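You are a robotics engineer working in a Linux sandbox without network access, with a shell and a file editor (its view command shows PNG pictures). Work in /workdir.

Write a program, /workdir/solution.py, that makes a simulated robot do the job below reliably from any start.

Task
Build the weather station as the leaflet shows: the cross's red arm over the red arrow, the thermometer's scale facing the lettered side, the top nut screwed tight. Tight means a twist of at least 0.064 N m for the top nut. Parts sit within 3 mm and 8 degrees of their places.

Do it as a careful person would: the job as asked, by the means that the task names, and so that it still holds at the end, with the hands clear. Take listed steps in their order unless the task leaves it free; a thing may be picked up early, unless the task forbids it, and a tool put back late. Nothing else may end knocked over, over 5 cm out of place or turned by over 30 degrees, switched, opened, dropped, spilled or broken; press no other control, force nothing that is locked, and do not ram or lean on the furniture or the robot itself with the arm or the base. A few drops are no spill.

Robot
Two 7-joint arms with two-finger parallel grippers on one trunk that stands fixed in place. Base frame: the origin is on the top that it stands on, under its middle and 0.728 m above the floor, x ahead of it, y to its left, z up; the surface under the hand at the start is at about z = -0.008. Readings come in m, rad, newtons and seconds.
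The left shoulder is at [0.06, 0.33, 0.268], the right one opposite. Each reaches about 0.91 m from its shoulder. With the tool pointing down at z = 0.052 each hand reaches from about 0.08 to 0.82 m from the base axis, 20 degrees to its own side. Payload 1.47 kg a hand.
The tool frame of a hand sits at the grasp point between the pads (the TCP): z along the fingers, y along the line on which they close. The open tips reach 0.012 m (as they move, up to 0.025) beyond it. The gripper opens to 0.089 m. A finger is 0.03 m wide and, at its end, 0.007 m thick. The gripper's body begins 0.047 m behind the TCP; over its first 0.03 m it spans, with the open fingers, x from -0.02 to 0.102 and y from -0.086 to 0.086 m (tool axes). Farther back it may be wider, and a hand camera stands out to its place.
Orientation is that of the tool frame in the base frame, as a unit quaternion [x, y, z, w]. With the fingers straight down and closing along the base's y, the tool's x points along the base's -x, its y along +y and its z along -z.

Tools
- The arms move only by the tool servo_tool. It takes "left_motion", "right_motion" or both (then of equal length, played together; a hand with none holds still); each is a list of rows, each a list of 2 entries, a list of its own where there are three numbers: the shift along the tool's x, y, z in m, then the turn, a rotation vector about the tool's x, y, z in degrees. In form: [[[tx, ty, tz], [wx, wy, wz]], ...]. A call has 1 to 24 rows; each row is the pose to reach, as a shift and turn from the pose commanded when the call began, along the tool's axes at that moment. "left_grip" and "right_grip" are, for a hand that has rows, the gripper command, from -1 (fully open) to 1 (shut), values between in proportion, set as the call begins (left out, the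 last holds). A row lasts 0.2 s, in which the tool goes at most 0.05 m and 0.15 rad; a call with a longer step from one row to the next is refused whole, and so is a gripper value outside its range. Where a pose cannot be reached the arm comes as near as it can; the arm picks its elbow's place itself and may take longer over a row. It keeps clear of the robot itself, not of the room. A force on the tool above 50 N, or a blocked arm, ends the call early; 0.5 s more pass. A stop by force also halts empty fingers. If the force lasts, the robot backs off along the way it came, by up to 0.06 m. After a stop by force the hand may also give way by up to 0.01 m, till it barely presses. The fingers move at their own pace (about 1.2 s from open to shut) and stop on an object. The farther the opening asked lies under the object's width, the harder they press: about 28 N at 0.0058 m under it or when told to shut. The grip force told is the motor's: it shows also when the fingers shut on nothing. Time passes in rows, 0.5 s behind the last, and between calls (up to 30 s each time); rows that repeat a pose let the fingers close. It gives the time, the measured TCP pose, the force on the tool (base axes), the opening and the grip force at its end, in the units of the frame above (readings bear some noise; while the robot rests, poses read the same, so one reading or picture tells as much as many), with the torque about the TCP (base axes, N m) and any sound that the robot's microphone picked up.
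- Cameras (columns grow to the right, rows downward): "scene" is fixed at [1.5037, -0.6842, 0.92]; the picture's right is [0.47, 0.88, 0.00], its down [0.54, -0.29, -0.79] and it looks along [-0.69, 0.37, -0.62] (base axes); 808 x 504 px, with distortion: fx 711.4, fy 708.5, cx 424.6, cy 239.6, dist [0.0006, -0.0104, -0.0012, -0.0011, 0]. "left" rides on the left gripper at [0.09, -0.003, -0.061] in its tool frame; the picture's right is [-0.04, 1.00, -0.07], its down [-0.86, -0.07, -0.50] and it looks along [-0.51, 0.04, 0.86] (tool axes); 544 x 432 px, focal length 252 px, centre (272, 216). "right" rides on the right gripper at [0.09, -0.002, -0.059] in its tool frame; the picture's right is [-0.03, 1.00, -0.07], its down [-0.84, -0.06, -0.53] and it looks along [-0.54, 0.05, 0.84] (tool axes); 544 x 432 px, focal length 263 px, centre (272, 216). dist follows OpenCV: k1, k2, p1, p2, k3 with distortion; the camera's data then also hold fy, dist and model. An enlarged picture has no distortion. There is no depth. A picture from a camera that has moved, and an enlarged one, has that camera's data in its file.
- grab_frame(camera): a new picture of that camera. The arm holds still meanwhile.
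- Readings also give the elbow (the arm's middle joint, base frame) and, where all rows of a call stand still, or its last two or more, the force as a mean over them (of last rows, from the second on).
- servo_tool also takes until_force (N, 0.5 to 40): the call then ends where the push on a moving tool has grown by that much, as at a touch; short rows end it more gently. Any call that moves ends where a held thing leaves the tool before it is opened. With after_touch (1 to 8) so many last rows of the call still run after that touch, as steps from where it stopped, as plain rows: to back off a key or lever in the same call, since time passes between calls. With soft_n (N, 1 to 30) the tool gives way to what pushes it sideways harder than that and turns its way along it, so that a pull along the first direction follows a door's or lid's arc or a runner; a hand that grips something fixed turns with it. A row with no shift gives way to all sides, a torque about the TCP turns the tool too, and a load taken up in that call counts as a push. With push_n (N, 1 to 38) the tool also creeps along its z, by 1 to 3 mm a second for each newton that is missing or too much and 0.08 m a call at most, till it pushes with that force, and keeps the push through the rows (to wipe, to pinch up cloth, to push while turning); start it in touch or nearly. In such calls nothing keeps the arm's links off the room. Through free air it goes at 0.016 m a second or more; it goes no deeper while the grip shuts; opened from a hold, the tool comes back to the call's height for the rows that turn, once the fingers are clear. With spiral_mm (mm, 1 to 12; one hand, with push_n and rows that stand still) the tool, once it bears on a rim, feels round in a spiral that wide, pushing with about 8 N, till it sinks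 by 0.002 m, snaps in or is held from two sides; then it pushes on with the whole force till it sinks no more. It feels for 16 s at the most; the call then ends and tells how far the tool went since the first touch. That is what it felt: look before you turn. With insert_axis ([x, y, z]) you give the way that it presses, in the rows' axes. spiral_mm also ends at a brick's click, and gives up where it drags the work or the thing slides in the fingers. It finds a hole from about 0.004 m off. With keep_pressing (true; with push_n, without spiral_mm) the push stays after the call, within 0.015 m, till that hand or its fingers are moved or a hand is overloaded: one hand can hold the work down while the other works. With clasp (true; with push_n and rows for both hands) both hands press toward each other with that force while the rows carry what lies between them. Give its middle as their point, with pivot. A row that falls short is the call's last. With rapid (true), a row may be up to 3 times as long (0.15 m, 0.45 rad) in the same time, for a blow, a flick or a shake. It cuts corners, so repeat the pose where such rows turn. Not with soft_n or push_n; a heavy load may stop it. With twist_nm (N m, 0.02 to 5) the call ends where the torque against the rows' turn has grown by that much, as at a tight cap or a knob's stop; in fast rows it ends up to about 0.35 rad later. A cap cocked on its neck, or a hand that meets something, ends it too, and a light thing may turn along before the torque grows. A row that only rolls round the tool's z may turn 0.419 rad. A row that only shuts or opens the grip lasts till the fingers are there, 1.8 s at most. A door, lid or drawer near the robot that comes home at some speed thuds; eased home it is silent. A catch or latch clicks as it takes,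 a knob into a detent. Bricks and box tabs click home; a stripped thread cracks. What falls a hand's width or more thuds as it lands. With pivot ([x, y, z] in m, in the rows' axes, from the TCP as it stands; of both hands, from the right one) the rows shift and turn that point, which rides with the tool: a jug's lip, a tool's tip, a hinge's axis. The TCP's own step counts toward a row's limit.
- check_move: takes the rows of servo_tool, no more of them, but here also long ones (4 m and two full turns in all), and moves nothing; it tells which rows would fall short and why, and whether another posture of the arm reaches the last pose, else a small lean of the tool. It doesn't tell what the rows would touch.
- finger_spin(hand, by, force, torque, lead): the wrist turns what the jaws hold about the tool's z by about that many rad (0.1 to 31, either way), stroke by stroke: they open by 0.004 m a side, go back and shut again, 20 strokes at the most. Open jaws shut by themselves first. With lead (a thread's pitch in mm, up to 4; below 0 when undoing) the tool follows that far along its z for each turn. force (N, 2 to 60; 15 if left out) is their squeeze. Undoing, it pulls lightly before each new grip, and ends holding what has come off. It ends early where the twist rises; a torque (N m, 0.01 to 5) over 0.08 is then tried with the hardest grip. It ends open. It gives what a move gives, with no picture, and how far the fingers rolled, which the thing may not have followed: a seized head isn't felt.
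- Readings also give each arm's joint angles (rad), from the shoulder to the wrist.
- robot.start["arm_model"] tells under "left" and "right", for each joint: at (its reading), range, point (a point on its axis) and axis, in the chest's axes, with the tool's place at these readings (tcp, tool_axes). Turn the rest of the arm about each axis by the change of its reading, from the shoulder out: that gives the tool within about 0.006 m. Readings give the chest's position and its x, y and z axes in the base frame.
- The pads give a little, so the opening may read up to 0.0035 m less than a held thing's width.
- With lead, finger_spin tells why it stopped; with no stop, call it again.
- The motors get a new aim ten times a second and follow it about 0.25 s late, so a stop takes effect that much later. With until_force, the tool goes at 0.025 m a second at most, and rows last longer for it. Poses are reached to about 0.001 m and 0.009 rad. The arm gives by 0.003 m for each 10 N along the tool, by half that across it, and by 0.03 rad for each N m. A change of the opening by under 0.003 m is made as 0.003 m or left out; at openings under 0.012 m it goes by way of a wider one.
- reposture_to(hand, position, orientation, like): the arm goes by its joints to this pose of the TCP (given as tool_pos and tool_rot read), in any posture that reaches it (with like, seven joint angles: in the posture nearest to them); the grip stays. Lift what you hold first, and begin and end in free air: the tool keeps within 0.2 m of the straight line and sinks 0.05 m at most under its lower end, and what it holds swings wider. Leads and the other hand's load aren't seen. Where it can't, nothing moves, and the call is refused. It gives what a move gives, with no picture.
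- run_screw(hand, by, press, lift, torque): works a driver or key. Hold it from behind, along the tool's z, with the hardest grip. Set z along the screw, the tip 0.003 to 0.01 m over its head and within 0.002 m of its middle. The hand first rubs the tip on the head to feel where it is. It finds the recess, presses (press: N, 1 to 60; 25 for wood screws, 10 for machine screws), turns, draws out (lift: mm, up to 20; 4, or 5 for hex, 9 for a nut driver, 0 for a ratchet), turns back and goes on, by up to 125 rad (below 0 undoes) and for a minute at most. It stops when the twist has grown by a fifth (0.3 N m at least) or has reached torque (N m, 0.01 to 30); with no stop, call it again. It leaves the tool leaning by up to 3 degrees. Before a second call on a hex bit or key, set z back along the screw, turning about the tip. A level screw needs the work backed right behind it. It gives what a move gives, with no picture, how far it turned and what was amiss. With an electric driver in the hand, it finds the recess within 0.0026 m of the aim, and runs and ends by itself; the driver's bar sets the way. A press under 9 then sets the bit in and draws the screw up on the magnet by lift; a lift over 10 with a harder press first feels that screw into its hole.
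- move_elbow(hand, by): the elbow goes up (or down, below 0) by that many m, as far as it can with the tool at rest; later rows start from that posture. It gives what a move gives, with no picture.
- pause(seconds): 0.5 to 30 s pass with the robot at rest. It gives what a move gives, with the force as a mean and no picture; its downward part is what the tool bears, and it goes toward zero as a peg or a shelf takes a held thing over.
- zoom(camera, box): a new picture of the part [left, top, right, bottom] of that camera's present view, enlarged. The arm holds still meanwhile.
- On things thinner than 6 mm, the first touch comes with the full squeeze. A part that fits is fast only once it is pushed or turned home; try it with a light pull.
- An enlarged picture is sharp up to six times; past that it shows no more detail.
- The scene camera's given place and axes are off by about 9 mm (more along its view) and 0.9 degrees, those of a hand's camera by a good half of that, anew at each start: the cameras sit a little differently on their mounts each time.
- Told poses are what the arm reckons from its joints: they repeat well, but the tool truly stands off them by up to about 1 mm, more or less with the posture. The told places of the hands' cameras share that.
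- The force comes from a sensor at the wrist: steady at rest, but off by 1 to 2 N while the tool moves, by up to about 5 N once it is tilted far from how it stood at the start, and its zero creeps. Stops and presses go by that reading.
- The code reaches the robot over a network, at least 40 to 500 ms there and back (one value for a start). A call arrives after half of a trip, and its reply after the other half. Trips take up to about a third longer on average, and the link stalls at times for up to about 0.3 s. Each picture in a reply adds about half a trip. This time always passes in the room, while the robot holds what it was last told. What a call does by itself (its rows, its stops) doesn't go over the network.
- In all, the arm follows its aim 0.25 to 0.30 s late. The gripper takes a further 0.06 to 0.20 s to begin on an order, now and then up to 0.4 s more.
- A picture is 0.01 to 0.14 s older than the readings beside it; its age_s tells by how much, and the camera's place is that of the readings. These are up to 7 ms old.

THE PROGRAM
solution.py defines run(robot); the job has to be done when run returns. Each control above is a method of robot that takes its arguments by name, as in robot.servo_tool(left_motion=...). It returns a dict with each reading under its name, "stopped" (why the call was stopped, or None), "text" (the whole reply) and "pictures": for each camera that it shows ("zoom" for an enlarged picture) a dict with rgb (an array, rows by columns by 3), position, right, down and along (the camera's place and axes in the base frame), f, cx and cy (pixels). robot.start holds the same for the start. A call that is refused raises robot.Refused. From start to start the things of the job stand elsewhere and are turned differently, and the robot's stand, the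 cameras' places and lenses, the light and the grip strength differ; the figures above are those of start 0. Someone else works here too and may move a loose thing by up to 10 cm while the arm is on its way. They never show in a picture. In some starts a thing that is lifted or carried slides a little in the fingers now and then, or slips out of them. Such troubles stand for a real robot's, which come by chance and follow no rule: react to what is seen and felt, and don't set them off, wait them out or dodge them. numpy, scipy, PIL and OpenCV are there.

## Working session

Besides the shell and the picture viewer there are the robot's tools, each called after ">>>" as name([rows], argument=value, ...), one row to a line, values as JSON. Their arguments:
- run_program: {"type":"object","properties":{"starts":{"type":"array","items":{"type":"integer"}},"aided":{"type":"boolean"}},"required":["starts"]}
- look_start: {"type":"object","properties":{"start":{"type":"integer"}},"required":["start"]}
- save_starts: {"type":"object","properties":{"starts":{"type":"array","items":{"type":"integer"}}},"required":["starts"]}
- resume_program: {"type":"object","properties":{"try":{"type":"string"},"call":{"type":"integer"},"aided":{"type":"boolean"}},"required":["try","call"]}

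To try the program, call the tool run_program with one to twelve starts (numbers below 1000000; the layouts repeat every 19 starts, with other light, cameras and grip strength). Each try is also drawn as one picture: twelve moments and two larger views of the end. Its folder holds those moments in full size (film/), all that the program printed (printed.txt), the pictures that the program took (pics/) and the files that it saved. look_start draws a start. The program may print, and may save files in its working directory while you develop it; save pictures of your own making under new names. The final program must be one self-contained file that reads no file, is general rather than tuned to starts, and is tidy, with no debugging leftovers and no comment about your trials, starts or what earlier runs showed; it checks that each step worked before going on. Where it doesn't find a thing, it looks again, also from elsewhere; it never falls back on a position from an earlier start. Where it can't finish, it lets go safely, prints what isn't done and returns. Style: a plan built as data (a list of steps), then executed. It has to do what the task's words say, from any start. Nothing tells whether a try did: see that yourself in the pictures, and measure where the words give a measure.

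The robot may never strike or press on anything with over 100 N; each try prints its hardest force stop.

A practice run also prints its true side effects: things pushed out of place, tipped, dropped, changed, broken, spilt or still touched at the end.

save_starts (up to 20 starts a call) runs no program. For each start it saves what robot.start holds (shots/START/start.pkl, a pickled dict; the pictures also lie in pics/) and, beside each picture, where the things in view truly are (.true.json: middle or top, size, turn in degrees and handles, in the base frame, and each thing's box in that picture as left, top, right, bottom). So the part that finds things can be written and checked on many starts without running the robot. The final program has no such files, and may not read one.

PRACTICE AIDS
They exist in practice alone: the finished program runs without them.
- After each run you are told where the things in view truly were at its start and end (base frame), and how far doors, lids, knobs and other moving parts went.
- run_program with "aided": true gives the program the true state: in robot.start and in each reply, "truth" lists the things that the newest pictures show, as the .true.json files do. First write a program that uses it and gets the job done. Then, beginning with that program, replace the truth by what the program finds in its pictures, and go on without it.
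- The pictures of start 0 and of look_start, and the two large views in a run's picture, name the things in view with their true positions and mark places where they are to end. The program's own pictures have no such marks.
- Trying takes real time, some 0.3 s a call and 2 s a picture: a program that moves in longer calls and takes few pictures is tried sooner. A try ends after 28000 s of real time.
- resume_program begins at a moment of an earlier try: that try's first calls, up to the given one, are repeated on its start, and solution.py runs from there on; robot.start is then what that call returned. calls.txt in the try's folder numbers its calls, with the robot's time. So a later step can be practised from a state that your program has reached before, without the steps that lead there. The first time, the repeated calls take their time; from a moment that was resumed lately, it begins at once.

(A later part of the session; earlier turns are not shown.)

```bash
cd /workdir
cat > dev/xlib.py <<'E'
import numpy as np, pickle
from scipy.spatial.transform import Rotation as Rot
R0=np.diag([-1.,1,-1])
def ori(yaw,tilt=0):
    return Rot.from_euler('z',yaw,degrees=True).as_matrix()@Rot.from_euler('y',-tilt,degrees=True).as_matrix()@R0
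class X:
    def __init__(s,robot):
        s.r=robot; s.last=robot.start; s.log=[]; s.n=0
    def pose(s,h):
        return np.array(s.last[h+'_tool_pos']),Rot.from_quat(s.last[h+'_tool_rot']).as_matrix()
    def q(s,h): return np.array(s.last[h+'_joint angles'])
    def call(s,name,**kw):
        r=getattr(s.r,name)(**kw)
        if 'left_tool_pos' in r or 'right_tool_pos' in r: s.last={**s.last,**r}
        s.res=r
        return r
    def go(s,h,p,R=None,grip=None,turn=None,step=0.045,**kw):
        p0,Ra=s.pose(h); p=np.array(p,float)
        if R is None: R=Ra
        w=Rot.from_matrix(Ra.T@R).as_rotvec()
        n=int(max(1,np.ceil(np.linalg.norm(p-p0)/step),np.ceil(np.linalg.norm(w)/0.14)))
        d=Ra.T@(p-p0)
        rows=[[list(map(float,d*(i+1)/n)),list(map(float,np.degrees(w)*(i+1)/n))] for i in range(n)]
        a={h+'_motion':rows}
        if grip is not None: a[h+'_grip']=grip
        r=s.call('servo_tool',**a,**kw)
        p1,R1=s.pose(h)
        print('go',h,np.round(p,4),'err mm',np.round((p1-p)*1e3,1),'deg',np.round(np.degrees(Rot.from_matrix(R1@R.T).as_rotvec()),2),'q',s.q(h),r['stopped'],'t',r.get('time'),'F',r.get(h+'_ft_force'),list(r['pictures']))
        return r
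    def grip(s,h,g):
        r=s.call('servo_tool',**{h+'_motion':[[[0,0,0],[0,0,0]]],h+'_grip':g})
        print('grip',g,r[h+'_grip_width'],r[h+'_gripper_force'])
    def snap(s,cam,tag,at=None,size=None):
        if at is None:
            r=s.call('grab_frame',camera=cam); pic=r['pictures'][cam]
        else:
            c=s.cam(cam); v=np.array(at)-c['position']; z=v@c['along']
            u,w=c['cx']+c['f']*(v@c['right'])/z,c['cy']+c['f']*(v@c['down'])/z
            H,W=c['rgb'].shape[:2]
            hw=min(max(size*c['f']/z/2,W/12),W/2); hh=hw*H/W
            u=np.clip(u,hw,W-hw); w=np.clip(w,hh,H-hh)
            r=s.call('zoom',camera=cam,box=[int(u-hw),int(w-hh),int(u+hw),int(w+hh)]); pic=r['pictures']['zoom']
        s.log.append(dict(tag=tag,cam=cam,pic=pic,state={k:v for k,v in s.last.items() if k not in('pictures','text')}))
        return pic
    def cam(s,cam):
        c=dict(s.r.start['pictures'][cam])
        if cam=='scene': return c
        p0=np.array(s.r.start[cam+'_tool_pos']);Ra=Rot.from_quat(s.r.start[cam+'_tool_rot']).as_matrix()
        p,R=s.pose(cam); M=R@Ra.T
        c['position']=p+M@(c['position']-p0)
        for k in('right','down','along'): c[k]=M@c[k]
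        return c
    def save(s,name='log.pkl'): pickle.dump(s.log,open(name,'wb'))
    def look(s,h,target,yaw,tilt,dist):
        "pose that puts target on the optical axis"
        R=ori(yaw,tilt)
        return np.array(target)-R@(np.array([0.09,0,-0.06])+dist*np.array([-0.53,0.04,0.85])),R
E
cat > solution.py <<'E'
import sys; sys.path.insert(0,'/workdir/dev')
from xlib import *
def run(robot):
    x=X(robot)
    T={}
    for t in robot.start['truth']: T.setdefault(t['name'],np.array(t['centre']))
    B=T['weather station base']+[0,0,0.014]
    try:
        x.go('left',[0.45,0.42,0.33])
        x.go('right',[0.48,-0.08,0.30],ori(-60))
        print(x.res['text'])
        for yaw,tilt,d in [(-60,0,.25),(-100,0,.25),(-140,0,.25),(-140,20,.2),(-180,0,.25),(-180,25,.25),(-220,0,.25),(-260,0,.25),(-260,20,0.2),(-220,0,.15),(-140,0,.15)]:
            p,R=x.look('right',B,yaw,tilt,d)
            x.go('right',p,R)
            x.snap('right',f'base_{yaw}_{tilt}_{d}')
            x.snap('right',f'basez_{yaw}_{tilt}_{d}',B,0.12)
        print(x.res['text'])
        x.go('right',[0.5,-0.1,0.25],ori(-180))
        for name,d,sz in [('mast',0.24,0.2),('direction cross',0.14,0.15),('wind vane',0.14,0.16),('spacer',0.14,0.05)]:
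            for yaw,tilt in ([(-180,0),(-240,25)] if name!='mast' else [(-180,-25),(-240,-25)]):
                if name=='spacer' and yaw==-240: continue
                p,R=x.look('right',T[name],yaw,tilt,d)
                p0,_=x.pose('right')
                x.go('right',[p0[0],p0[1],0.24]); x.go('right',[p[0],p[1],0.24],R)
                x.go('right',p,R)
                x.snap('right',f'{name}_{yaw}',T[name],sz)
                x.snap('right',f'{name}_{yaw}_z',T[name],0.05)
                if name=='mast':
                    x.snap('right',f'{name}_{yaw}_top',T[name]+[0,0,.05],0.05)
                    x.snap('right',f'{name}_{yaw}_bot',T[name]-[0,0,.05],0.05)
    finally:
        x.save()
E
```

```text
(no output)
```

>>> run_program(starts=[16], aided=true)

```text
start 16: the program ran to its end; ended at 80 s after 75 calls; force stops 0; side effects: none; picture: runs/005_start16/film.png
truly, at the start (base frame, m): mast middle [0.422, -0.208, 0.079], turned -89.0 degrees; direction cross middle [0.449, -0.351, 0.008], turned 47.0 degrees; spacer middle [0.507, -0.192, 0.008], turned -74.0 degrees; wind vane middle [0.662, -0.316, 0.013], turned 71.0 degrees; spacer middle [0.46, 0.221, 0.008], turned 68.0 degrees; wind cup rotor middle [0.609, 0.334, 0.013], turned 109.0 degrees; rain tube middle [0.365, 0.353, 0.037], turned -106.0 degrees; rain funnel middle [0.289, 0.248, 0.006], turned -102.0 degrees; thermometer middle [0.415, 0.187, 0.049], turned -89.0 degrees; top nut middle [0.601, 0.137, 0.008], turned -31.0 degrees; leaflet middle [0.211, -0.072, 0.123], turned 93.0 degrees; weather station base middle [0.508, -0.006, 0.014], turned 91.0 degrees; grey work board middle [0.528, -0.006, 0.005], turned 91.0 degrees; orange t-shirt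 middle [0.286, 0.582, 0.001], its own corners (two of the hem, then the upper outer ends) [[0.256, 0.691, 0.004], [0.332, 0.691, -0.002], [0.352, 0.613, 0.0], [0.222, 0.61, 0.001]], the middle of its top edge [0.279, 0.693, 0.0], 28% lying open
truly, at the end (base frame, m): mast middle [0.422, -0.208, 0.079], turned -89.0 degrees; direction cross middle [0.449, -0.351, 0.008], turned 47.0 degrees; spacer middle [0.507, -0.192, 0.008], turned -74.0 degrees; wind vane middle [0.662, -0.316, 0.013], turned 71.0 degrees; spacer middle [0.46, 0.221, 0.008], turned 68.0 degrees; wind cup rotor middle [0.609, 0.334, 0.013], turned 109.0 degrees; rain tube middle [0.365, 0.353, 0.037], turned -106.0 degrees; rain funnel middle [0.289, 0.248, 0.006], turned -102.0 degrees; thermometer middle [0.415, 0.187, 0.049], turned -89.0 degrees; top nut middle [0.601, 0.137, 0.008], turned -31.0 degrees; weather station base middle [0.508, -0.006, 0.014], turned 91.0 degrees; grey work board middle [0.528, -0.006, 0.005], turned 91.0 degrees; leaflet middle [0.211, -0.072, 0.123], turned 93.0 degrees; orange t-shirt middle [0.286, 0.582, 0.001], its own corners (two of the hem, then the upper outer ends) [[0.256, 0.691, 0.004], [0.332, 0.691, -0.002], [0.352, 0.613, 0.0], [0.222, 0.61, 0.001]], the middle of its top edge [0.279, 0.693, 0.0], 28% lying open; black work board middle [0.528, -0.006, -0.334], turned 91.0 degrees
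 mm [-0.2 -0.3  0. ] deg [ 0.08 -0.04  0.12] q [ 0.38  -0.278  0.234  2.33  -0.414  1.148  1.836] None t 47.8 F [0.1, 0.3, -0.1] []
go right [ 0.4332 -0.3454  0.24  ] err mm [ 0.6 -0.4  0.4] deg [ 0.23  0.23 -0.  ] q [ 0.483 -0.37  -0.473  2.33  -0.178  1.152  0.112] None t 50.5 F [-0.2, 0.4, -0.2] []
go right [ 0.4332 -0.3454  0.067 ] err mm [-0.3 -1.3 -0.7] deg [-0.23  0.11 -0.23] q [ 0.494 -0.014 -0.539  2.59  -0.017  0.564 -0.026] None t 52.1 F [-0.3, 0.3, 0.0] []
go right [ 0.4329 -0.3467  0.24  ] err mm [-0.6  0.6  0.2] deg [-0.   -0.34  0.12] q [ 0.497 -0.384 -0.482  2.342 -0.194  1.147  0.129] None t 54.5 F [-0.3, 0.1, -0.2] []
go right [ 0.4592 -0.3574  0.24  ] err mm [ 0.6 -0.1  0.2] deg [-0.02  0.23  0.03] q [ 0.361  0.    -0.611  2.002  0.307  1.463  0.714] None t 57.2 F [-0.2, 0.1, 0.2] []
go right [ 0.4592 -0.3574  0.0681] err mm [-0.1  0.2 -0. ] deg [0.04 0.29 0.2 ] q [ 0.356  0.307 -0.602  2.201  0.546  1.087  0.436] None t 58.9 F [-0.4, -0.1, -0.4] []
go right [ 0.4591 -0.3572  0.24  ] err mm [-1.2  0.2  0. ] deg [-0.15 -0.43 -0.17] q [ 0.382 -0.016 -0.627  2.018  0.302  1.45   0.719] None t 61.2 F [0.1, 0.3, -0.2] []
go right [ 0.6462 -0.3104  0.24  ] err mm [ 0.9  0.  -0.4] deg [-0.    0.23  0.23] q [ 0.419  0.442 -0.496  1.478  0.215  1.279 -0.101] None t 63.9 F [-0.1, 0.1, 0.0] []
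go right [ 0.6462 -0.3104  0.072 ] err mm [-0.2  0.6  0.4] deg [ 0.23  0.   -0.  ] q [ 0.38   0.609 -0.41   1.716  0.305  0.88  -0.161] None t 65.5 F [-0.2, 0.2, 0.0] []
go right [ 0.646  -0.3098  0.24  ] err mm [-1.2 -0.1 -1. ] deg [0. 0. 0.] q [ 0.419  0.428 -0.49   1.496  0.209  1.269 -0.096] None t 67.8 F [0.0, 0.1, -0.4] []
go right [ 0.6722 -0.3224  0.24  ] err mm [0.4 1.  0.9] deg [-0.11 -0.11 -0.12] q [ 0.068  0.852 -0.454  0.81   0.651  1.836  0.829] None t 70.5 F [0.0, 0.1, -0.6] []
go right [ 0.6722 -0.3224  0.0731] err mm [ 0.  -1.  -0.2] deg [-0.2  -0.08  0.05] q [ 0.157  0.935 -0.468  1.166  0.698  1.466  0.651] None t 72.2 F [0.1, 0.1, -0.2] []
go right [ 0.6722 -0.3234  0.24  ] err mm [-0.2 -0.7 -0.6] deg [-0.12  0.07 -0.08] q [ 0.063  0.846 -0.445  0.82   0.641  1.831  0.826] None t 74.6 F [-0.3, 0.3, -0.7] []
go right [ 0.4912 -0.1864  0.24  ] err mm [0.7 0.9 1.5] deg [ 0.34 -0.23 -0.  ] q [ 0.716 -0.066 -0.386  2.072 -0.023  1.122  0.34 ] None t 77.2 F [-0.2, 0.1, -0.5] []
go right [ 0.4912 -0.1864  0.067 ] err mm [-0.3 -1.2  0.6] deg [-0.11  0.23 -0.11] q [ 0.667  0.223 -0.347  2.292  0.124  0.646  0.232] None t 78.8 F [-0.5, 0.0, 0.1] []
```

```bash
cd /workdir; cat > dev/mont.py <<'E'
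import sys,pickle,re,numpy as np,cv2
from PIL import Image
def mont(ims,out,cols=4,w=None,labels=None):
    w=w or ims[0].shape[1]; h=int(w*432/544)
    rows=(len(ims)+cols-1)//cols
    m=np.zeros((rows*h,cols*w,3),np.uint8)
    for k,i in enumerate(ims):
        s=min(w/i.shape[1],h/i.shape[0]); j=cv2.resize(i,None,fx=s,fy=s,interpolation=cv2.INTER_AREA if s<1 else cv2.INTER_CUBIC)[:h,:w].copy()
        if labels: cv2.putText(j,labels[k],(3,14),0,0.45,(255,0,255),1)
        m[(k//cols)*h:(k//cols)*h+j.shape[0],(k%cols)*w:(k%cols)*w+j.shape[1]]=j
    Image.fromarray(m).save(out)
if __name__=='__main__':
    L=[l for l in pickle.load(open(sys.argv[1],'rb')) if re.search(sys.argv[2],l['tag'])]
    mont([l['pic']['rgb'] for l in L],'/workdir/dev/v.png',int(sys.argv[3]) if len(sys.argv)>3 else 4,int(sys.argv[4]) if len(sys.argv)>4 else None,[l['tag'] for l in L])
E
sed -n 1,45p runs/005_start16/printed.txt | cut -c1-200; python3 dev/mont.py runs/005_start16/log.pkl '^base_' 4 400
```

```text
go left [0.45 0.42 0.33] err mm [-0.6  0.4  0.2] deg [-0.11 -0.11  0.  ] q [ 1.084 -0.618 -0.979  1.998 -0.501  1.525 -2.915] None t 1.5 F [0.3, 0.1, 0.2] []
go right [ 0.48 -0.08  0.3 ] err mm [ 0.9 -0.4  0.5] deg [ 0.26 -0.02 -0.26] q [ 0.553  0.033 -0.021  1.794  0.003  1.314 -1.559] None t 4.0 F [-0.1, 0.3, 0.1] []
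time: 4.0
left_tool_pos: [0.4499, 0.42, 0.3299]
left_tool_rot: [0.0, 1.0, 0.0, 0.0]
left_ft_force: [0.0, 0.1, -0.2]
left_ft_torque: [-0.01, 0.0, -0.01]
left_grip_width: 0.0887
left_gripper_force: 0.0
left_joint angles: [1.086, -0.614, -0.979, 1.997, -0.501, 1.525, -2.915]
left_elbow: [0.0309, 0.4789, 0.5241]
right_tool_pos: [0.4809, -0.0804, 0.3005]
right_tool_rot: [0.502, 0.865, 0.002, -0.001]
right_ft_force: [-0.1, 0.3, 0.1]
right_ft_torque: [-0.03, -0.02, 0.01]
right_grip_width: 0.0887
right_gripper_force: 0.1
right_joint angles: [0.553, 0.033, -0.021, 1.794, 0.003, 1.314, -1.559]
right_elbow: [0.1129, -0.298, 0.5591]
right joints allow a turn about the tool's z of: [4.538, -1.396]
chest position: [-0.0001, -0.0002, 0.2681]
chest axes: [[1.0, 0.0, 0.0], [0.0, 1.0, 0.0], [0.0, 0.0, 1.0]]
go right [0.4781 0.0258 0.1805] err mm [-1.3  0.6 -0.4] deg [-0.41 -0.03  0.41] q [ 0.651  0.307  0.066  1.789 -0.031  1.052 -1.372] None t 5.6 F [-0.3, 0.1, 0.6] []
go right [0.5055 0.0376 0.1805] err mm [-0.2 -0.8 -0.9] deg [ 0.25  0.06 -0.14] q [ 0.703  0.396 -0.017  1.662  0.01   1.082 -0.712] None t 8.4 F [-0.2, 0.2, 0.1] []
go right [0.5341 0.029  0.1805] err mm [ 0.3 -0.3  0.4] deg [0.18 0.19 0.13] q [ 0.775  0.464 -0.161  1.564  0.084  1.122 -0.105] None t 10.9 F [-0.1, 0.0, 0.0] []
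go right [0.5432 0.034  0.1259] err mm [0.4 0.1 0.8] deg [-0.06 -0.2  -0.34] q [ 0.719  0.941 -0.138  0.895  0.084  1.656 -0.082] None t 13.2 F [-0.3, 0.0, 0.4] []
go right [0.5505 0.004  0.1805] err mm [-0.6 -0.  -0.8] deg [-0.11 -0.    0.34] q [ 0.824  0.469 -0.279  1.573  0.138  1.122  0.508] None t 15.9 F [-0.1, 0.2, -0.3] []
go right [0.611  0.004  0.1483] err mm [-12.9  -0.7   6.5] deg [-0.25 -5.19 -0.06] q [ 0.517  1.183 -0.145  0.387  0.291  1.885  0.487] None t 18.5 F [0.2, 0.0, 0.2] []
go right [ 0.547  -0.0257  0.1805] err mm [-0.2 -0.3 -0.4] deg [0.44 0.21 0.12] q [ 0.885  0.412 -0.393  1.672  0.183  1.091  1.133] None t 21.5 F [0.0, 0.2, 0.1] []
go right [ 0.5252 -0.0461  0.1805] err mm [-0.2  0.   0.2] deg [-0.06 -0.25  0.14] q [ 0.993  0.325 -0.499  1.81   0.175  1.049  1.824] None t 24.3 F [0.0, 0.3, 0.0] []
go right [ 0.525  -0.0565  0.1259] err mm [0.4 0.5 0.1] deg [-0.26  0.42 -0.36] q [ 0.787  0.332 -0.393  1.984  0.621  0.867  1.408] None t 26.6 F [0.3, 0.0, -0.2] []
go right [0.5038 0.0053 0.0955] err mm [-0.2 -0.6 -0.1] deg [ 0.35 -0.37  0.23] q [ 0.988  0.463 -0.38   1.862  0.223  0.85   1.19 ] None t 29.4 F [0.0, 0.0, -0.1] []
go right [ 0.4961 -0.0082  0.0955] err mm [-0.4 -0.  -0.1] deg [-0.55  0.17 -0.23] q [ 0.757  0.405 -0.131  1.909  0.061  0.838 -0.099] None t 33.0 F [-0.2, -0.1, 0.0] []
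3.04 times; it has an f, cx and cy of its own
go right [ 0.5  -0.1   0.25] err mm [ 0.4 -0.6  0.4] deg [ 0.34 -0.23  0.11] q [ 0.726  0.073 -0.255  1.894  0.023  1.171  0.461] None t 35.6 F [-0.2, 0.0, 0.3] []
go right [ 0.5004 -0.1006  0.24  ] err mm [ 0.4  0.1 -0.7] deg [-0.23  0.23  0.  ] q [ 0.724  0.086 -0.253  1.911  0.026  1.148  0.459] None t 36.7 F [0.0, 0.2, -0.2] []
go right [ 0.3949 -0.1984  0.24  ] err mm [-1.2  0.  -0.5] deg [ 0.31 -0.18  0.19] q [ 0.642 -0.698 -0.176  2.733 -0.459  0.747  0.766] None t 38.3 F [-0.4, -0.2, 0.0] []
go right [ 0.3949 -0.1984  0.2252] err mm [ 0.2 -0.3 -0.2] deg [-0.29 -0.07 -0.3 ] q [ 0.625 -0.665 -0.168  2.754 -0.48   0.705  0.792] None t 39.3 F [-0.3, 0.4, -0.1] []
go right [ 0.3951 -0.1987  0.24  ] err mm [0.  1.  0.1] deg [0. 0. 0.] q [ 0.635 -0.682 -0.162  2.721 -0.457  0.756  0.773] None t 41.8 F [0.1, 0.2, -0.3] []
go right [ 0.4167 -0.1797  0.24  ] err mm [ 0.5 -0.5  0.7] deg [ 0.24  0.32 -0.09] q [ 0.382 -0.271  0.227  2.32  -0.405  1.157  1.826] None t 44.3 F [-0.2, 0.1, -0.1] []
go right [ 0.4167 -0.1797  0.2252] err mm [-0.1  0.4 -0.4] deg [-0.13 -0.27  0.02] q [ 0.379 -0.257  0.236  2.354 -0.426  1.11   1.861] None t 45.3 F [-0.3, 0.2, -0.2] []
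go right [ 0.4166 -0.1793  0.24  ] err mm [-0.2 -0.3  0. ] deg [ 0.08 -0.04  0.12] q [ 0.38  -0.278  0.234  2.33  -0.414  1.148  1.836] None t 47.8 F [0.1, 0.3, -0.1] []
go right [ 0.4332 -0.3454  0.24  ] err mm [ 0.6 -0.4  0.4] deg [ 0.23  0.23 -0.  ] q [ 0.483 -0.37  -0.473  2.33  -0.178  1.152  0.112] None t 50.5 F [-0.2, 0.4, -0.2] []
go right [ 0.4332 -0.3454  0.067 ] err mm [-0.3 -1.3 -0.7] deg [-0.23  0.11 -0.23] q [ 0.494 -0.014 -0.539  2.59  -0.017  0.564 -0.026] None t 52.1 F [-0.3, 0.3, 0.0] []
go right [ 0.4329 -0.3467  0.24  ] err mm [-0.6  0.6  0.2] deg [-0.   -0.34  0.12] q [ 0.497 -0.384 -0.482  2.342 -0.194  1.147  0.129] None t 54.5 F [-0.3, 0.1, -0.2] []
```

View /workdir/dev/v.png

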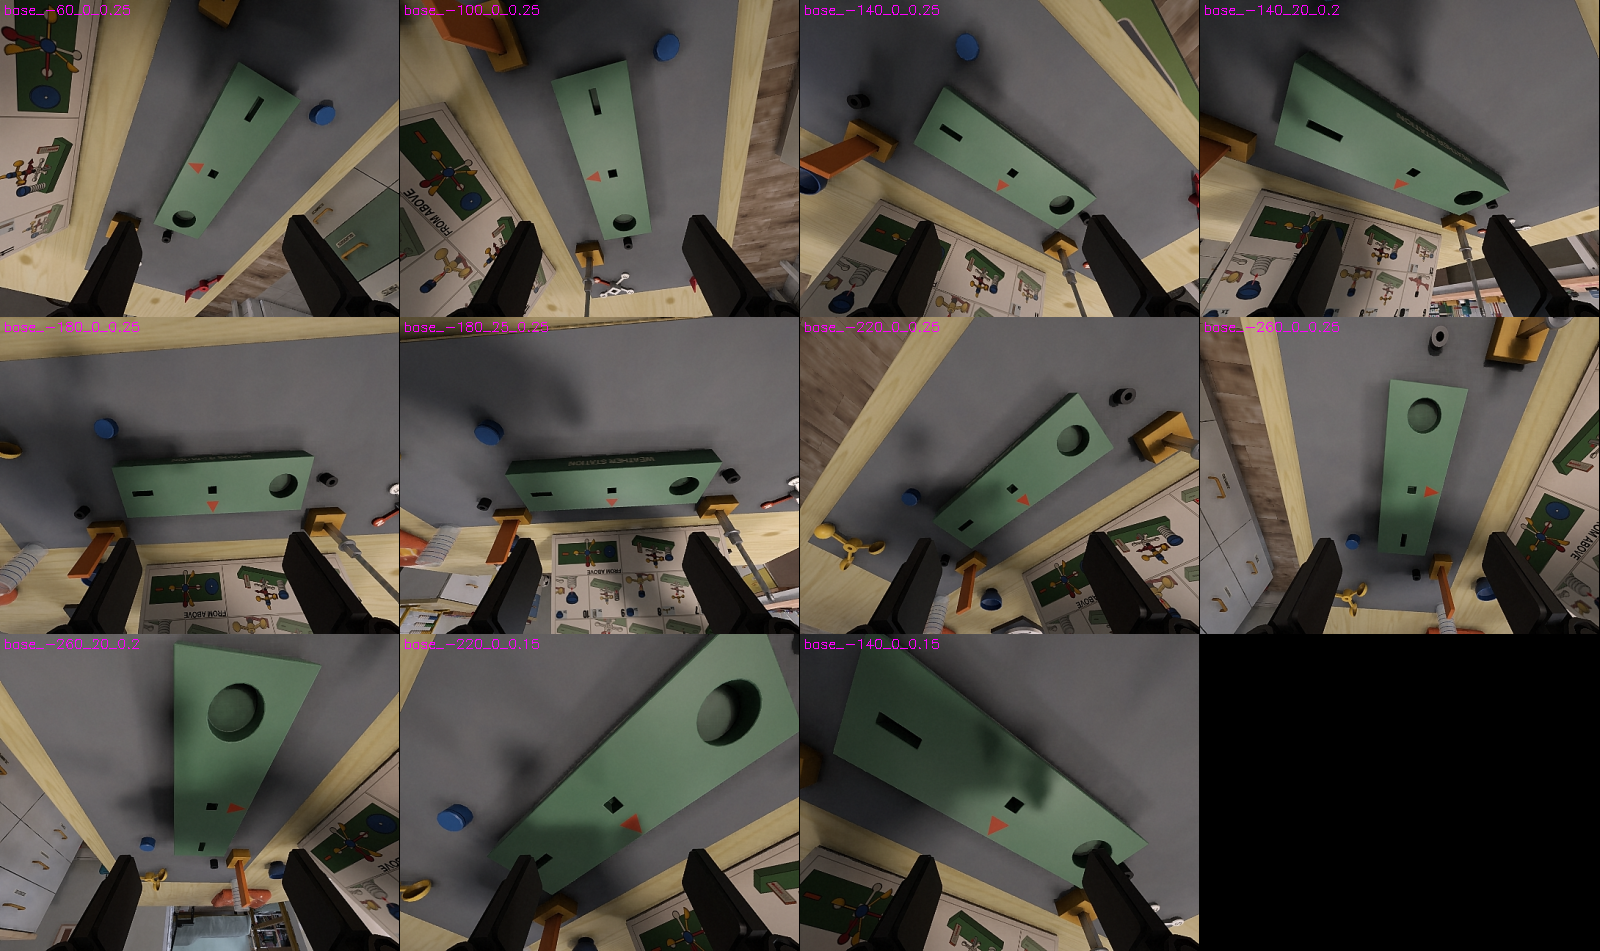

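```bash
cd /workdir; python3 dev/mont.py runs/005_start16/log.pkl '^(mast|dir|wind|spa)' 5 380
```

```text
(no output)
```

View /workdir/dev/v.png

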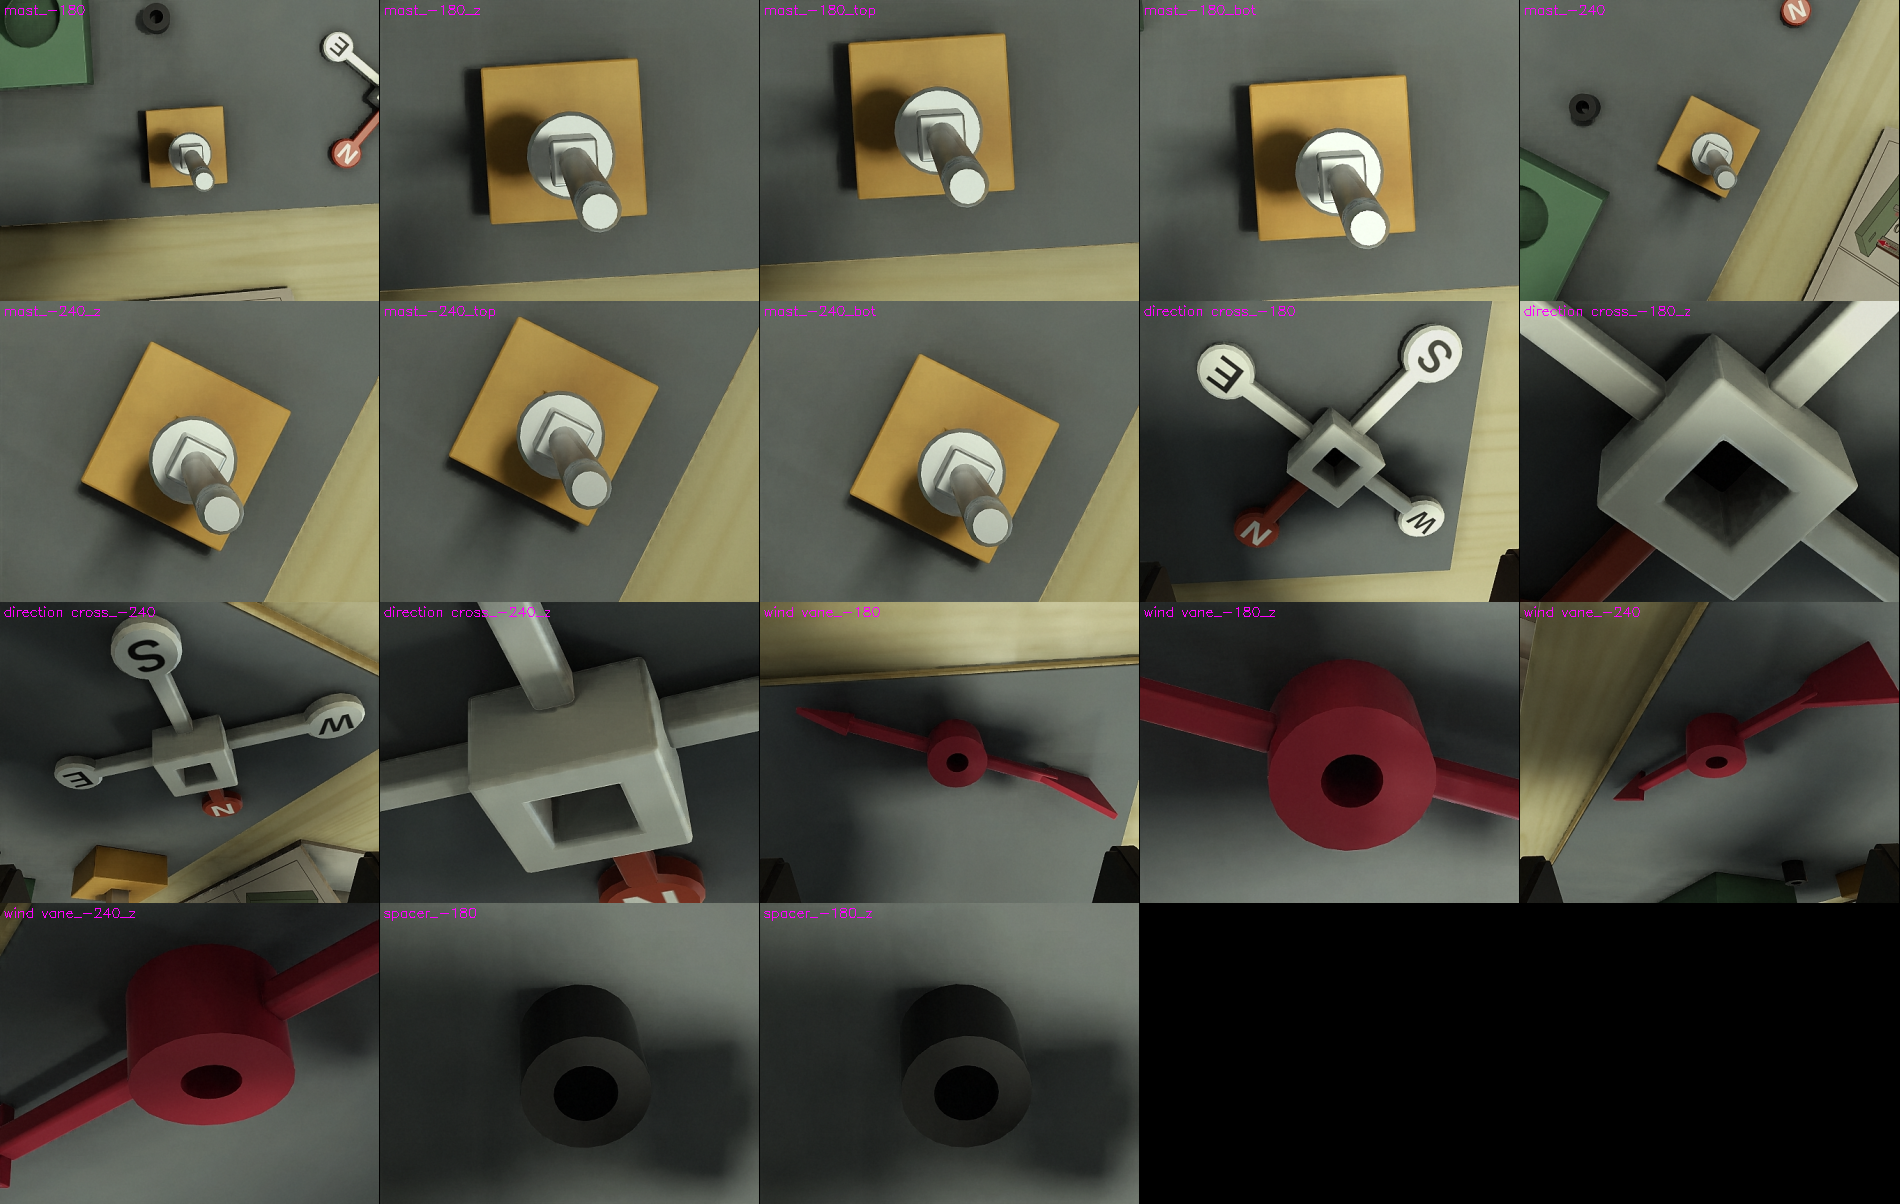

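```bash
cd /workdir; python3 -c "
import pickle,glob
for s in list(range(19))+[19,20,37,38,56,1000,1001,54321]:
    d=pickle.load(open(f'shots/{s}/start.pkl','rb'))
    print(s,[(k,v['f'],v.get('model'),v.get('dist').tolist() if 'dist' in v else None) for k,v in d['pictures'].items() if k!='right'], d['pictures']['right'].get('model'))
" | cut -c1-170
cat > dev/cal.py <<'E'
import pickle,numpy as np,cv2,sys
from scipy.spatial.transform import Rotation as Rot
from scipy.optimize import least_squares
from scipy.ndimage import map_coordinates,gaussian_filter1d
from PIL import Image
def camR(p):
    R=np.stack([p['right'],p['down'],p['along']],1); u,_,vt=np.linalg.svd(R); return u@vt
def corr(p,c):
    R=camR(p); return np.array(p['position'])+R@c[:3], R@Rot.from_rotvec(c[3:6]).as_matrix()
def proj(p,c,P):
    o,R=corr(p,c); q=(P-o)@R
    f=p['f']*(1+(c[6] if len(c)>6 else 0))
    return np.stack([p['cx']+f*q[...,0]/q[...,2],p['cy']+f*q[...,1]/q[...,2]],-1)
def unproj(p,c,uv,z):
    o,R=corr(p,c); uv=np.array(uv,float); d=np.stack([(uv[...,0]-p['cx'])/p['f'],(uv[...,1]-p['cy'])/p['f'],np.ones(uv.shape[:-1])],-1)@R.T
    return o+d*((z-o[2])/d[...,2])[...,None]
def ortho(p,c,o,ex,ey,w,h,res):
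    X,Y=np.meshgrid(np.arange(-w/2,w/2,res),np.arange(h/2,-h/2,-res))
    uv=proj(p,c,np.array(o)+X[...,None]*np.array(ex)+Y[...,None]*np.array(ey)).astype(np.float32)
    return cv2.remap(p['rgb'],uv[...,0]-.5,uv[...,1]-.5,cv2.INTER_CUBIC)
def poly(V,n):
    V=np.array(V,float);P=[];T=[]
    for a,b in zip(V,np.roll(V,-1,0)):
        t=np.linspace(.15,.85,n)[:,None]; P.append(a+(b-a)*t);T.append(np.tile((b-a)/np.linalg.norm(b-a),(n,1)))
    return np.vstack(P),np.vstack(T)
def rect(x,y,w,h,n): return poly([[x-w/2,y-h/2,0],[x+w/2,y-h/2,0],[x+w/2,y+h/2,0],[x-w/2,y+h/2,0]],n)
def circ(x,y,r,n,z=0):
    a=np.arange(n)*2*np.pi/n
    return np.stack([x+r*np.cos(a),y+r*np.sin(a),0*a+z],1),np.stack([-np.sin(a),np.cos(a),0*a],1)
def rz(a): return Rot.from_rotvec([0,0,a]).as_matrix()
def search(p,c,P,T,rng):
    uv=proj(p,c,P); t=proj(p,c,P+T*1e-4)-uv; t/=np.linalg.norm(t,axis=1)[:,None]; n=np.stack([t[:,1],-t[:,0]],1)
    s=np.arange(-rng-2,rng+2.01,.5)
    pts=uv[:,None]+n[:,None]*s[None,:,None]
    im=p['rgb'].astype(np.float32)
    pr=0
    for k in(-1,0,1):
        q=(pts+k*t[:,None]-.5).astype(np.float32); pr=pr+cv2.remap(im,q[...,0],q[...,1],cv2.INTER_LINEAR)/3
    g=np.linalg.norm(gaussian_filter1d(pr,1.5,axis=1,order=1),axis=2)
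    gg=g[:,4:-4]; i=gg.argmax(1)+4; r=np.arange(len(i))
    a,b,cc=g[r,i-1],g[r,i],g[r,i+1]; off=s[i]+.25*(a-cc)/np.minimum(a-2*b+cc,-1e-6)
    H,W=im.shape[:2]
    ok=(b>1.5)&(b>=a)&(b>=cc)&(pts[:,0].min(1)>1)&(pts[:,-1].min(1)>1)&(pts[:,:,0].max(1)<W-1)&(pts[:,:,1].max(1)<H-1)
    return uv+n*off[:,None],n,ok
E
python3 - <<'E'
import sys; sys.path.insert(0,'dev')
from cal import *
L=[l for l in pickle.load(open('runs/005_start16/log.pkl','rb')) if l['tag'].startswith('base_')]
R=rz(np.radians(91))
ims=[ortho(l['pic'],np.zeros(6),[.508,-.006,.028],R[:,0],R[:,1],.32,.12,.0004) for l in L[:8:2]]
Image.fromarray(np.vstack([np.hstack(ims[:2]),np.hstack(ims[2:])])).save('dev/v.png')
E
```

```text
0 [('scene', 711.4, 'radial', [0.0006, -0.0104, -0.0012, -0.0011, 0.0]), ('left', 252.3, None, None)] None
1 [('scene', 606.5, 'radial', [0.0046, -0.0156, -0.0014, -0.0013, 0.0]), ('left', 248.3, None, None)] None
2 [('scene', 609.2, 'radial', [-0.0337, 0.0028, 0.0007, 0.0006, 0.0]), ('left', 240.9, None, None)] None
3 [('scene', 520.7, 'radial', [-0.0042, -0.0098, -0.0009, 0.0012, 0.0]), ('left', 241.6, None, None)] None
4 [('scene', 520.7, 'radial', [-0.0272, 0.0134, -0.0014, -0.0013, 0.0]), ('left', 234.3, None, None)] None
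5 [('scene', 620.4, 'radial', [0.0037, -0.0026, -0.0001, 0.0005, 0.0]), ('left', 252.8, None, None)] None
6 [('scene', 653.9, 'radial', [-0.0302, 0.0133, -0.0008, 0.0015, 0.0]), ('left', 227.5, None, None)] None
7 [('scene', 532.8, 'radial', [-0.0042, -0.0095, 0.0007, 0.0008, 0.0]), ('left', 214.4, None, None)] None
8 [('scene', 591.7, 'radial', [0.0243, -0.011, 0.0008, 0.0009, 0.0]), ('left', 252.6, None, None)] None
9 [('scene', 668.2, 'radial', [-0.0069, -0.0073, -0.0004, -0.0005, 0.0]), ('left', 225.9, None, None)] None
10 [('scene', 579.4, 'radial', [-0.0318, 0.0183, -0.0028, 0.002, 0.0]), ('left', 240.4, None, None)] None
11 [('scene', 589.0, 'radial', [-0.0119, -0.0113, -0.0001, -0.0001, 0.0]), ('left', 215.9, None, None)] None
12 [('scene', 561.8, 'radial', [-0.0281, -0.0189, -0.0002, -0.0003, 0.0]), ('left', 235.7, None, None)] None
13 [('scene', 683.0, 'radial', [-0.0353, 0.0183, -0.0003, 0.0011, 0.0]), ('left', 230.4, None, None)] None
14 [('scene', 605.1, 'radial', [0.0213, -0.0092, -0.0005, 0.0002, 0.0]), ('left', 255.8, None, None)] None
15 [('scene', 670.2, 'radial', [0.0166, -0.0084, 0.0009, 0.0013, 0.0]), ('left', 240.7, None, None)] None
16 [('scene', 538.1, 'radial', [-0.0107, 0.0036, 0.0008, 0.0004, 0.0]), ('left', 254.6, None, None)] None
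17 [('scene', 697.4, 'radial', [-0.0035, -0.0039, 0.0006, -0.0001, 0.0]), ('left', 246.8, None, None)] None
18 [('scene', 697.4, 'radial', [-0.0336, -0.0052, -0.0003, 0.0001, 0.0]), ('left', 261.3, None, None)] None
19 [('scene', 663.8, 'radial', [0.0162, 0.01, 0.0009, 0.0008, 0.0]), ('left', 260.0, None, None)] None
20 [('scene', 561.9, 'radial', [0.0362, -0.0076, 0.001, 0.0009, 0.0]), ('left', 212.8, None, None)] None
37 [('scene', 711.4, 'radial', [-0.03, 0.006, -0.0007, -0.0002, 0.0]), ('left', 232.4, None, None)] None
38 [('scene', 676.9, 'radial', [0.0348, -0.0132, -0.0001, 0.0012, 0.0]), ('left', 212.9, None, None)] None
56 [('scene', 648.2, 'radial', [-0.0175, -0.0093, 0.0011, -0.0003, 0.0]), ('left', 213.0, None, None)] None
1000 [('scene', 582.1, 'radial', [-0.0038, -0.0006, 0.0012, 0.0007, 0.0]), ('left', 252.4, None, None)] None
1001 [('scene', 459.5, 'radial', [0.0126, -0.0019, 0.0009, 0.001, 0.0]), ('left', 238.6, None, None)] None
54321 [('scene', 535.7, 'radial', [-0.0032, -0.0058, 0.0006, -0.0011, 0.0]), ('left', 261.6, None, None)] None
```

View /workdir/dev/v.png

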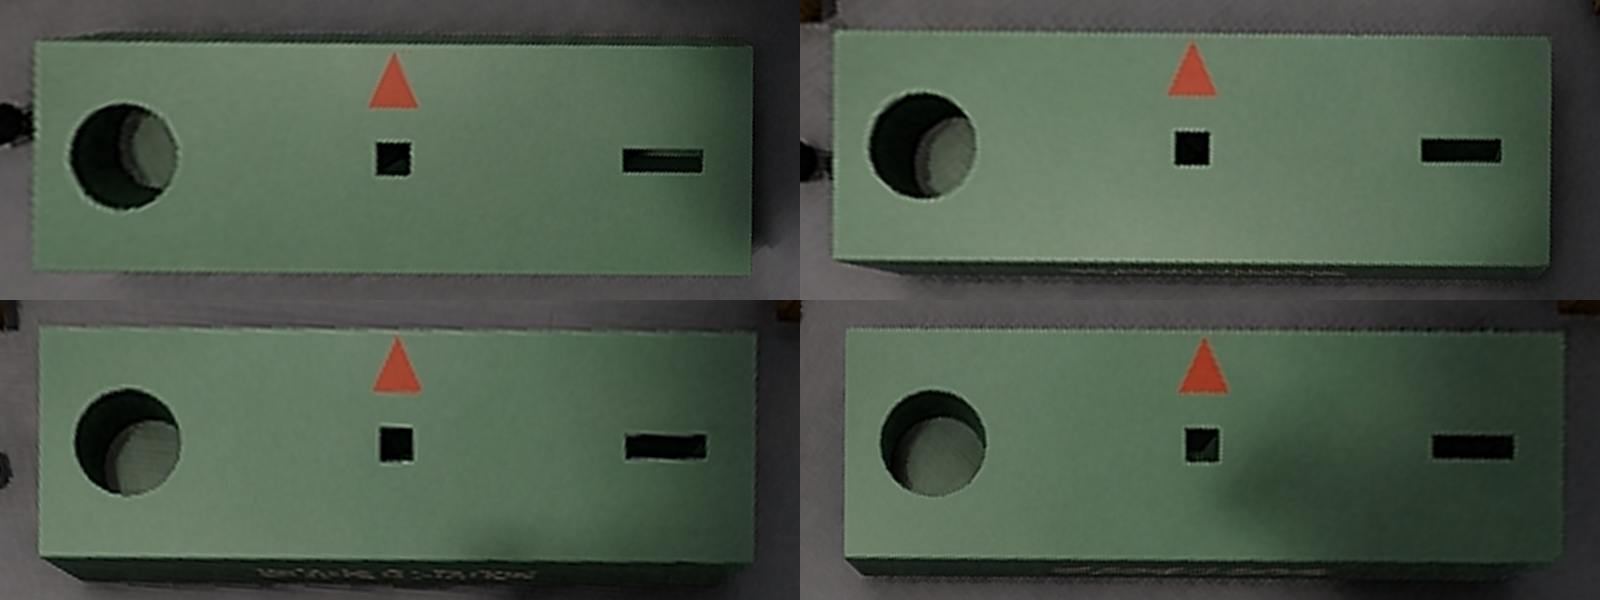

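```bash
cd /workdir; cat > dev/cal1.py <<'E'
import sys; sys.path.insert(0,'/workdir/dev')
from cal import *
def model(d):
    parts=[rect(0,0,.28+d[0],.09+d[1],14),circ(d[2],0,d[3],30),rect(0,0,d[4],d[4],6),rect(d[5],0,d[6],d[7],6),poly([[-d[8],d[9],0],[d[8],d[9],0],[0,d[10],0]],6)]
    return np.vstack([p[0] for p in parts]),np.vstack([p[1] for p in parts])
D0=np.array([0,0,-.105,.021,.0132,.105,.0315,.0095,.01,.02,.042])
def init(L,b):
    # blob centroids of arrow + holes
    obs=[]
    for l in L:
        p=l['pic'];R=rz(b[3]);res=.0005
        im=ortho(p,np.zeros(6),b[:3],R[:,0],R[:,1],.32,.12,res).astype(np.float32)
        g=im[...,1]-im[...,0]
        T=np.zeros((200,580),np.float32);T[10:190,10:570]=1
        cv2.circle(T,(290-210,100),42,0.3,-1);T[87:113,277:303]=0;T[91:109,469:531]=0;cv2.fillPoly(T,[np.array([[270,60],[310,60],[290,16]])],-2)
        m=cv2.matchTemplate(g,T,cv2.TM_CCOEFF_NORMED);_,v,_,loc=cv2.minMaxLoc(m)
        off=np.array([(loc[0]-30)*res,-(loc[1]-20)*res,0])
        for q in([-.05,0,0],[.05,0,0]):
            obs.append((p,np.array(q),proj(p,np.zeros(6),b[:3]+R@(off+q))))
    def f(x): return np.concatenate([proj(p,x[:6],x[6:9]+rz(x[9])@q)-uv for p,q,uv in obs]+[x[:3]/.005,x[3:6]/.01])
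    return least_squares(f,np.r_[np.zeros(6),b],x_scale=.001,loss='soft_l1').x
def calib(L,b,free=True,ff=False,verbose=True):
    x=init([l for l in L if 'basez' not in l['tag']],b)
    x=np.r_[x[:6],0,x[6:],D0]
    for rng in(.003,.002,.0015,.0015):
        P,T=model(x[11:]);R=rz(x[10]);obs=[]
        for l in L:
            p=l['pic'];d=np.linalg.norm(p['position']-x[7:10]);s=p['f']/d
            uv,n,ok=search(p,x[:7],x[7:10]+P@R.T,T@R.T,max(2,int(rng*s)))
            obs.append((p,uv,n,ok,1/max(1,s/2500)))
        def f(x,split=False):
            P,_=model(x[11:]);W=x[7:10]+P@rz(x[10]).T
            r=[(((proj(p,x[:7],W)-uv)*n).sum(1)*w)[ok] for p,uv,n,ok,w in obs]
            if split: return r
            return np.concatenate(r+[(x[11:]-D0)*(10 if free else 1e5),[x[6]*(1 if ff else 1e5)]])
        x=least_squares(f,x,x_scale=.001,loss='cauchy',f_scale=.5).x
    if verbose:
        print('cam',np.round(x[:3]*1e3,2),np.round(np.degrees(x[3:6]),2),'f',round(x[6],4),'base',np.round(x[7:10]*1e3,2),round(np.degrees(x[10]),2));print(np.round(x[11:]*1e3,2))
        print([round(float(np.median(abs(r))),2) for r in f(x,True)])
    return x
if __name__=='__main__':
    L=[l for l in pickle.load(open('/workdir/runs/005_start16/log.pkl','rb')) if l['tag'].startswith('base')]
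    b=np.array([.508,-.006,.028,np.radians(91)])
    x=calib(L,b); np.save('/workdir/dev/cal16r.npy',x)
    calib(L,b,ff=True)
    F=[l for l in L if 'basez' not in l['tag']]
    calib(F,b)
    D0[:]=x[11:]
    for idx in([0,2,4,6],[1,4,7],[0,7],[2,6,9],[3,5,8,10]):
        calib([F[i] for i in idx],b,free=False)
E
time python3 dev/cal1.py
```

```text
cam [-1.53 -1.32  5.25] [ 0.25  0.19 -0.15] f -0.0 base [508.92  -6.45  27.54] 90.72
[  -0.29   -0.42 -105.     20.65   13.08  104.97   31.24    9.03   10.
   20.33   42.39]
[0.17, 0.45, 0.13, 0.42, 0.09, 0.27, 0.11, 0.34, 0.09, 0.24, 0.14, 0.53, 0.1, 0.2, 0.15, 0.34, 0.19, 0.28, 0.25, 0.24, 0.12, 0.18]
cam [-1.55 -1.25  5.04] [ 0.28  0.18 -0.15] f -0.0035 base [508.94  -6.44  27.69] 90.72
[ 5.9000e-01 -8.0000e-02 -1.0537e+02  2.0710e+01  1.3130e+01  1.0533e+02
  3.1330e+01  9.0700e+00  1.0050e+01  2.0410e+01  4.2560e+01]
[0.15, 0.47, 0.13, 0.38, 0.08, 0.26, 0.12, 0.37, 0.08, 0.24, 0.14, 0.47, 0.1, 0.26, 0.15, 0.36, 0.15, 0.28, 0.24, 0.25, 0.13, 0.18]
cam [-1.45 -1.36  5.34] [ 0.27  0.17 -0.15] f -0.0 base [508.87  -6.42  27.37] 90.71
[  -0.26   -0.52 -105.04   20.65   12.95  104.96   31.26    9.04    9.93
   20.33   42.3 ]
[0.15, 0.12, 0.09, 0.11, 0.1, 0.16, 0.11, 0.12, 0.18, 0.21, 0.15]
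cam [19.22  2.51 -6.51] [ 0.17 -3.9   8.14] f -0.0 base [508.77  -6.6   39.88] 81.48
[  -0.29   -0.42 -105.     20.65   13.08  104.97   31.24    9.03   10.
   20.33   42.39]
[0.08, 0.08, 0.08, 0.1]
cam [-57.69  21.12  12.68] [  0.31  12.22 -24.71] f -0.0 base [508.8   -6.21  30.49] 118.05
[  -0.29   -0.42 -105.     20.65   13.08  104.97   31.24    9.03   10.
   20.33   42.39]
[0.11, 0.06, 0.13]
cam [ -11.07 -553.74 1121.41] [ 0.24  2.47 -4.98] f -0.0 base [  511.11   -10.53 -1217.91] 96.07
[  -0.29   -0.42 -105.     20.65   13.08  104.97   31.24    9.03   10.
   20.33   42.39]
[0.08, 0.14]
cam [ -1.53 -13.17  29.6 ] [ 0.35  0.17 -0.19] f 0.0 base [ 5.09e+02 -6.21e+00  8.00e-02] 90.74
[  -0.29   -0.42 -105.     20.65   13.08  104.97   31.24    9.03   10.
   20.33   42.39]
[0.09, 0.09, 0.16]
cam [-1.55 -1.32  5.41] [ 0.28  0.2  -0.15] f -0.0 base [508.95  -6.48  27.47] 90.72
[  -0.29   -0.42 -105.     20.65   13.08  104.97   31.24    9.03   10.
   20.33   42.39]
[0.13, 0.11, 0.13, 0.11]
real	0m6.543s
user	0m10.659s
sys	0m0.213s
```

```bash
cd /workdir
cat > solution.py <<'E'
import sys,io,contextlib; sys.path.insert(0,'/workdir/dev')
from xlib import *
def run(robot):
  with open('out.txt','w') as f, contextlib.redirect_stdout(f):
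    x=X(robot)
    T={}
    for t in robot.start['truth']: T.setdefault(t['name'],np.array(t['centre']))
    B=T['weather station base']+[0,0,0.014]
    try:
        x.snap('scene','scene_base',B,0.4)
        x.snap('scene','scene_mast',T['mast'],0.28)
        x.snap('scene','scene_full')
        x.go('right',[0.45,-0.42,0.33])
        x.go('left',[0.48,0.08,0.30],ori(60))
        for yaw,tilt,d in [(60,0,.25),(140,20,.2),(180,-20,.25),(260,0,.25),(260,20,0.2),(180,0,.15)]:
            p,R=x.look('left',B,yaw,tilt,d)
            x.go('left',p,R)
            x.snap('left',f'base_{yaw}_{tilt}_{d}')
        x.go('left',[0.5,0.1,0.25],ori(180))
        for name,sz,views in [('top nut',0.05,[(180,0,.14),(230,25,.14)]),('wind cup rotor',0.16,[(230,-25,.17),(230,25,.17)]),('rain tube',0.12,[(230,0,.2),(230,25,.2)]),('rain funnel',0.09,[(200,0,.16),(200,25,.2)]),('thermometer',0.13,[(180,0,.2),(90,20,.22)])]:
            for yaw,tilt,d in views:
                p,R=x.look('left',T[name],yaw,tilt,d)
                p0,_=x.pose('left')
                x.go('left',[p0[0],p0[1],0.2]); x.go('left',[p[0],p[1],0.2],R)
                x.go('left',p,R)
                x.snap('left',f'{name}_{yaw}_{tilt}',T[name],sz)
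        p0,_=x.pose('left')
        x.go('left',[p0[0],p0[1],0.25]); x.go('left',[.5,.35,.3],ori(150))
        # side view of mast
        x.go('right',[0.5,-0.33,0.25],ori(-100))
        x.go('right',[0.5,-0.33,0.25],ori(-200))
        x.go('right',[0.47,-0.27,0.2],ori(-230,30))
        x.go('right',[0.47,-0.27,0.1],ori(-230,30))
        x.snap('right','side_full')
        x.snap('right','side_mast',T['mast'],0.22)
        x.snap('right','side_masttop',T['mast']+[0,0,.055],0.06)
        x.snap('right','side_mastmid',T['mast'],0.06)
        x.go('right',[0.47,-0.27,0.25],ori(-230,30))
        C=robot.start['pictures']['scene']['position']
        P=np.array([0.55,-0.25,0.17]); v=C-P; az=np.degrees(np.arctan2(v[1],v[0])); el=np.degrees(np.arcsin(v[2]/np.linalg.norm(v)))
        for k,a in enumerate([0,90,180]):
            R=ori(az-180,-el)@Rot.from_euler('z',-a,degrees=True).as_matrix()
            x.go('right',P,R)
            for g in ([-1,0.5] if a!=90 else [.5]):
                x.grip('right',g)
                x.snap('scene',f'grip_{a}_{g}',P-R[:,2]*0.06,0.4)
                x.snap('right',f'own_{a}_{g}')
            x.snap('scene',f'arm_{a}')
    finally:
        x.save()
E
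```

```text
(no output)
```

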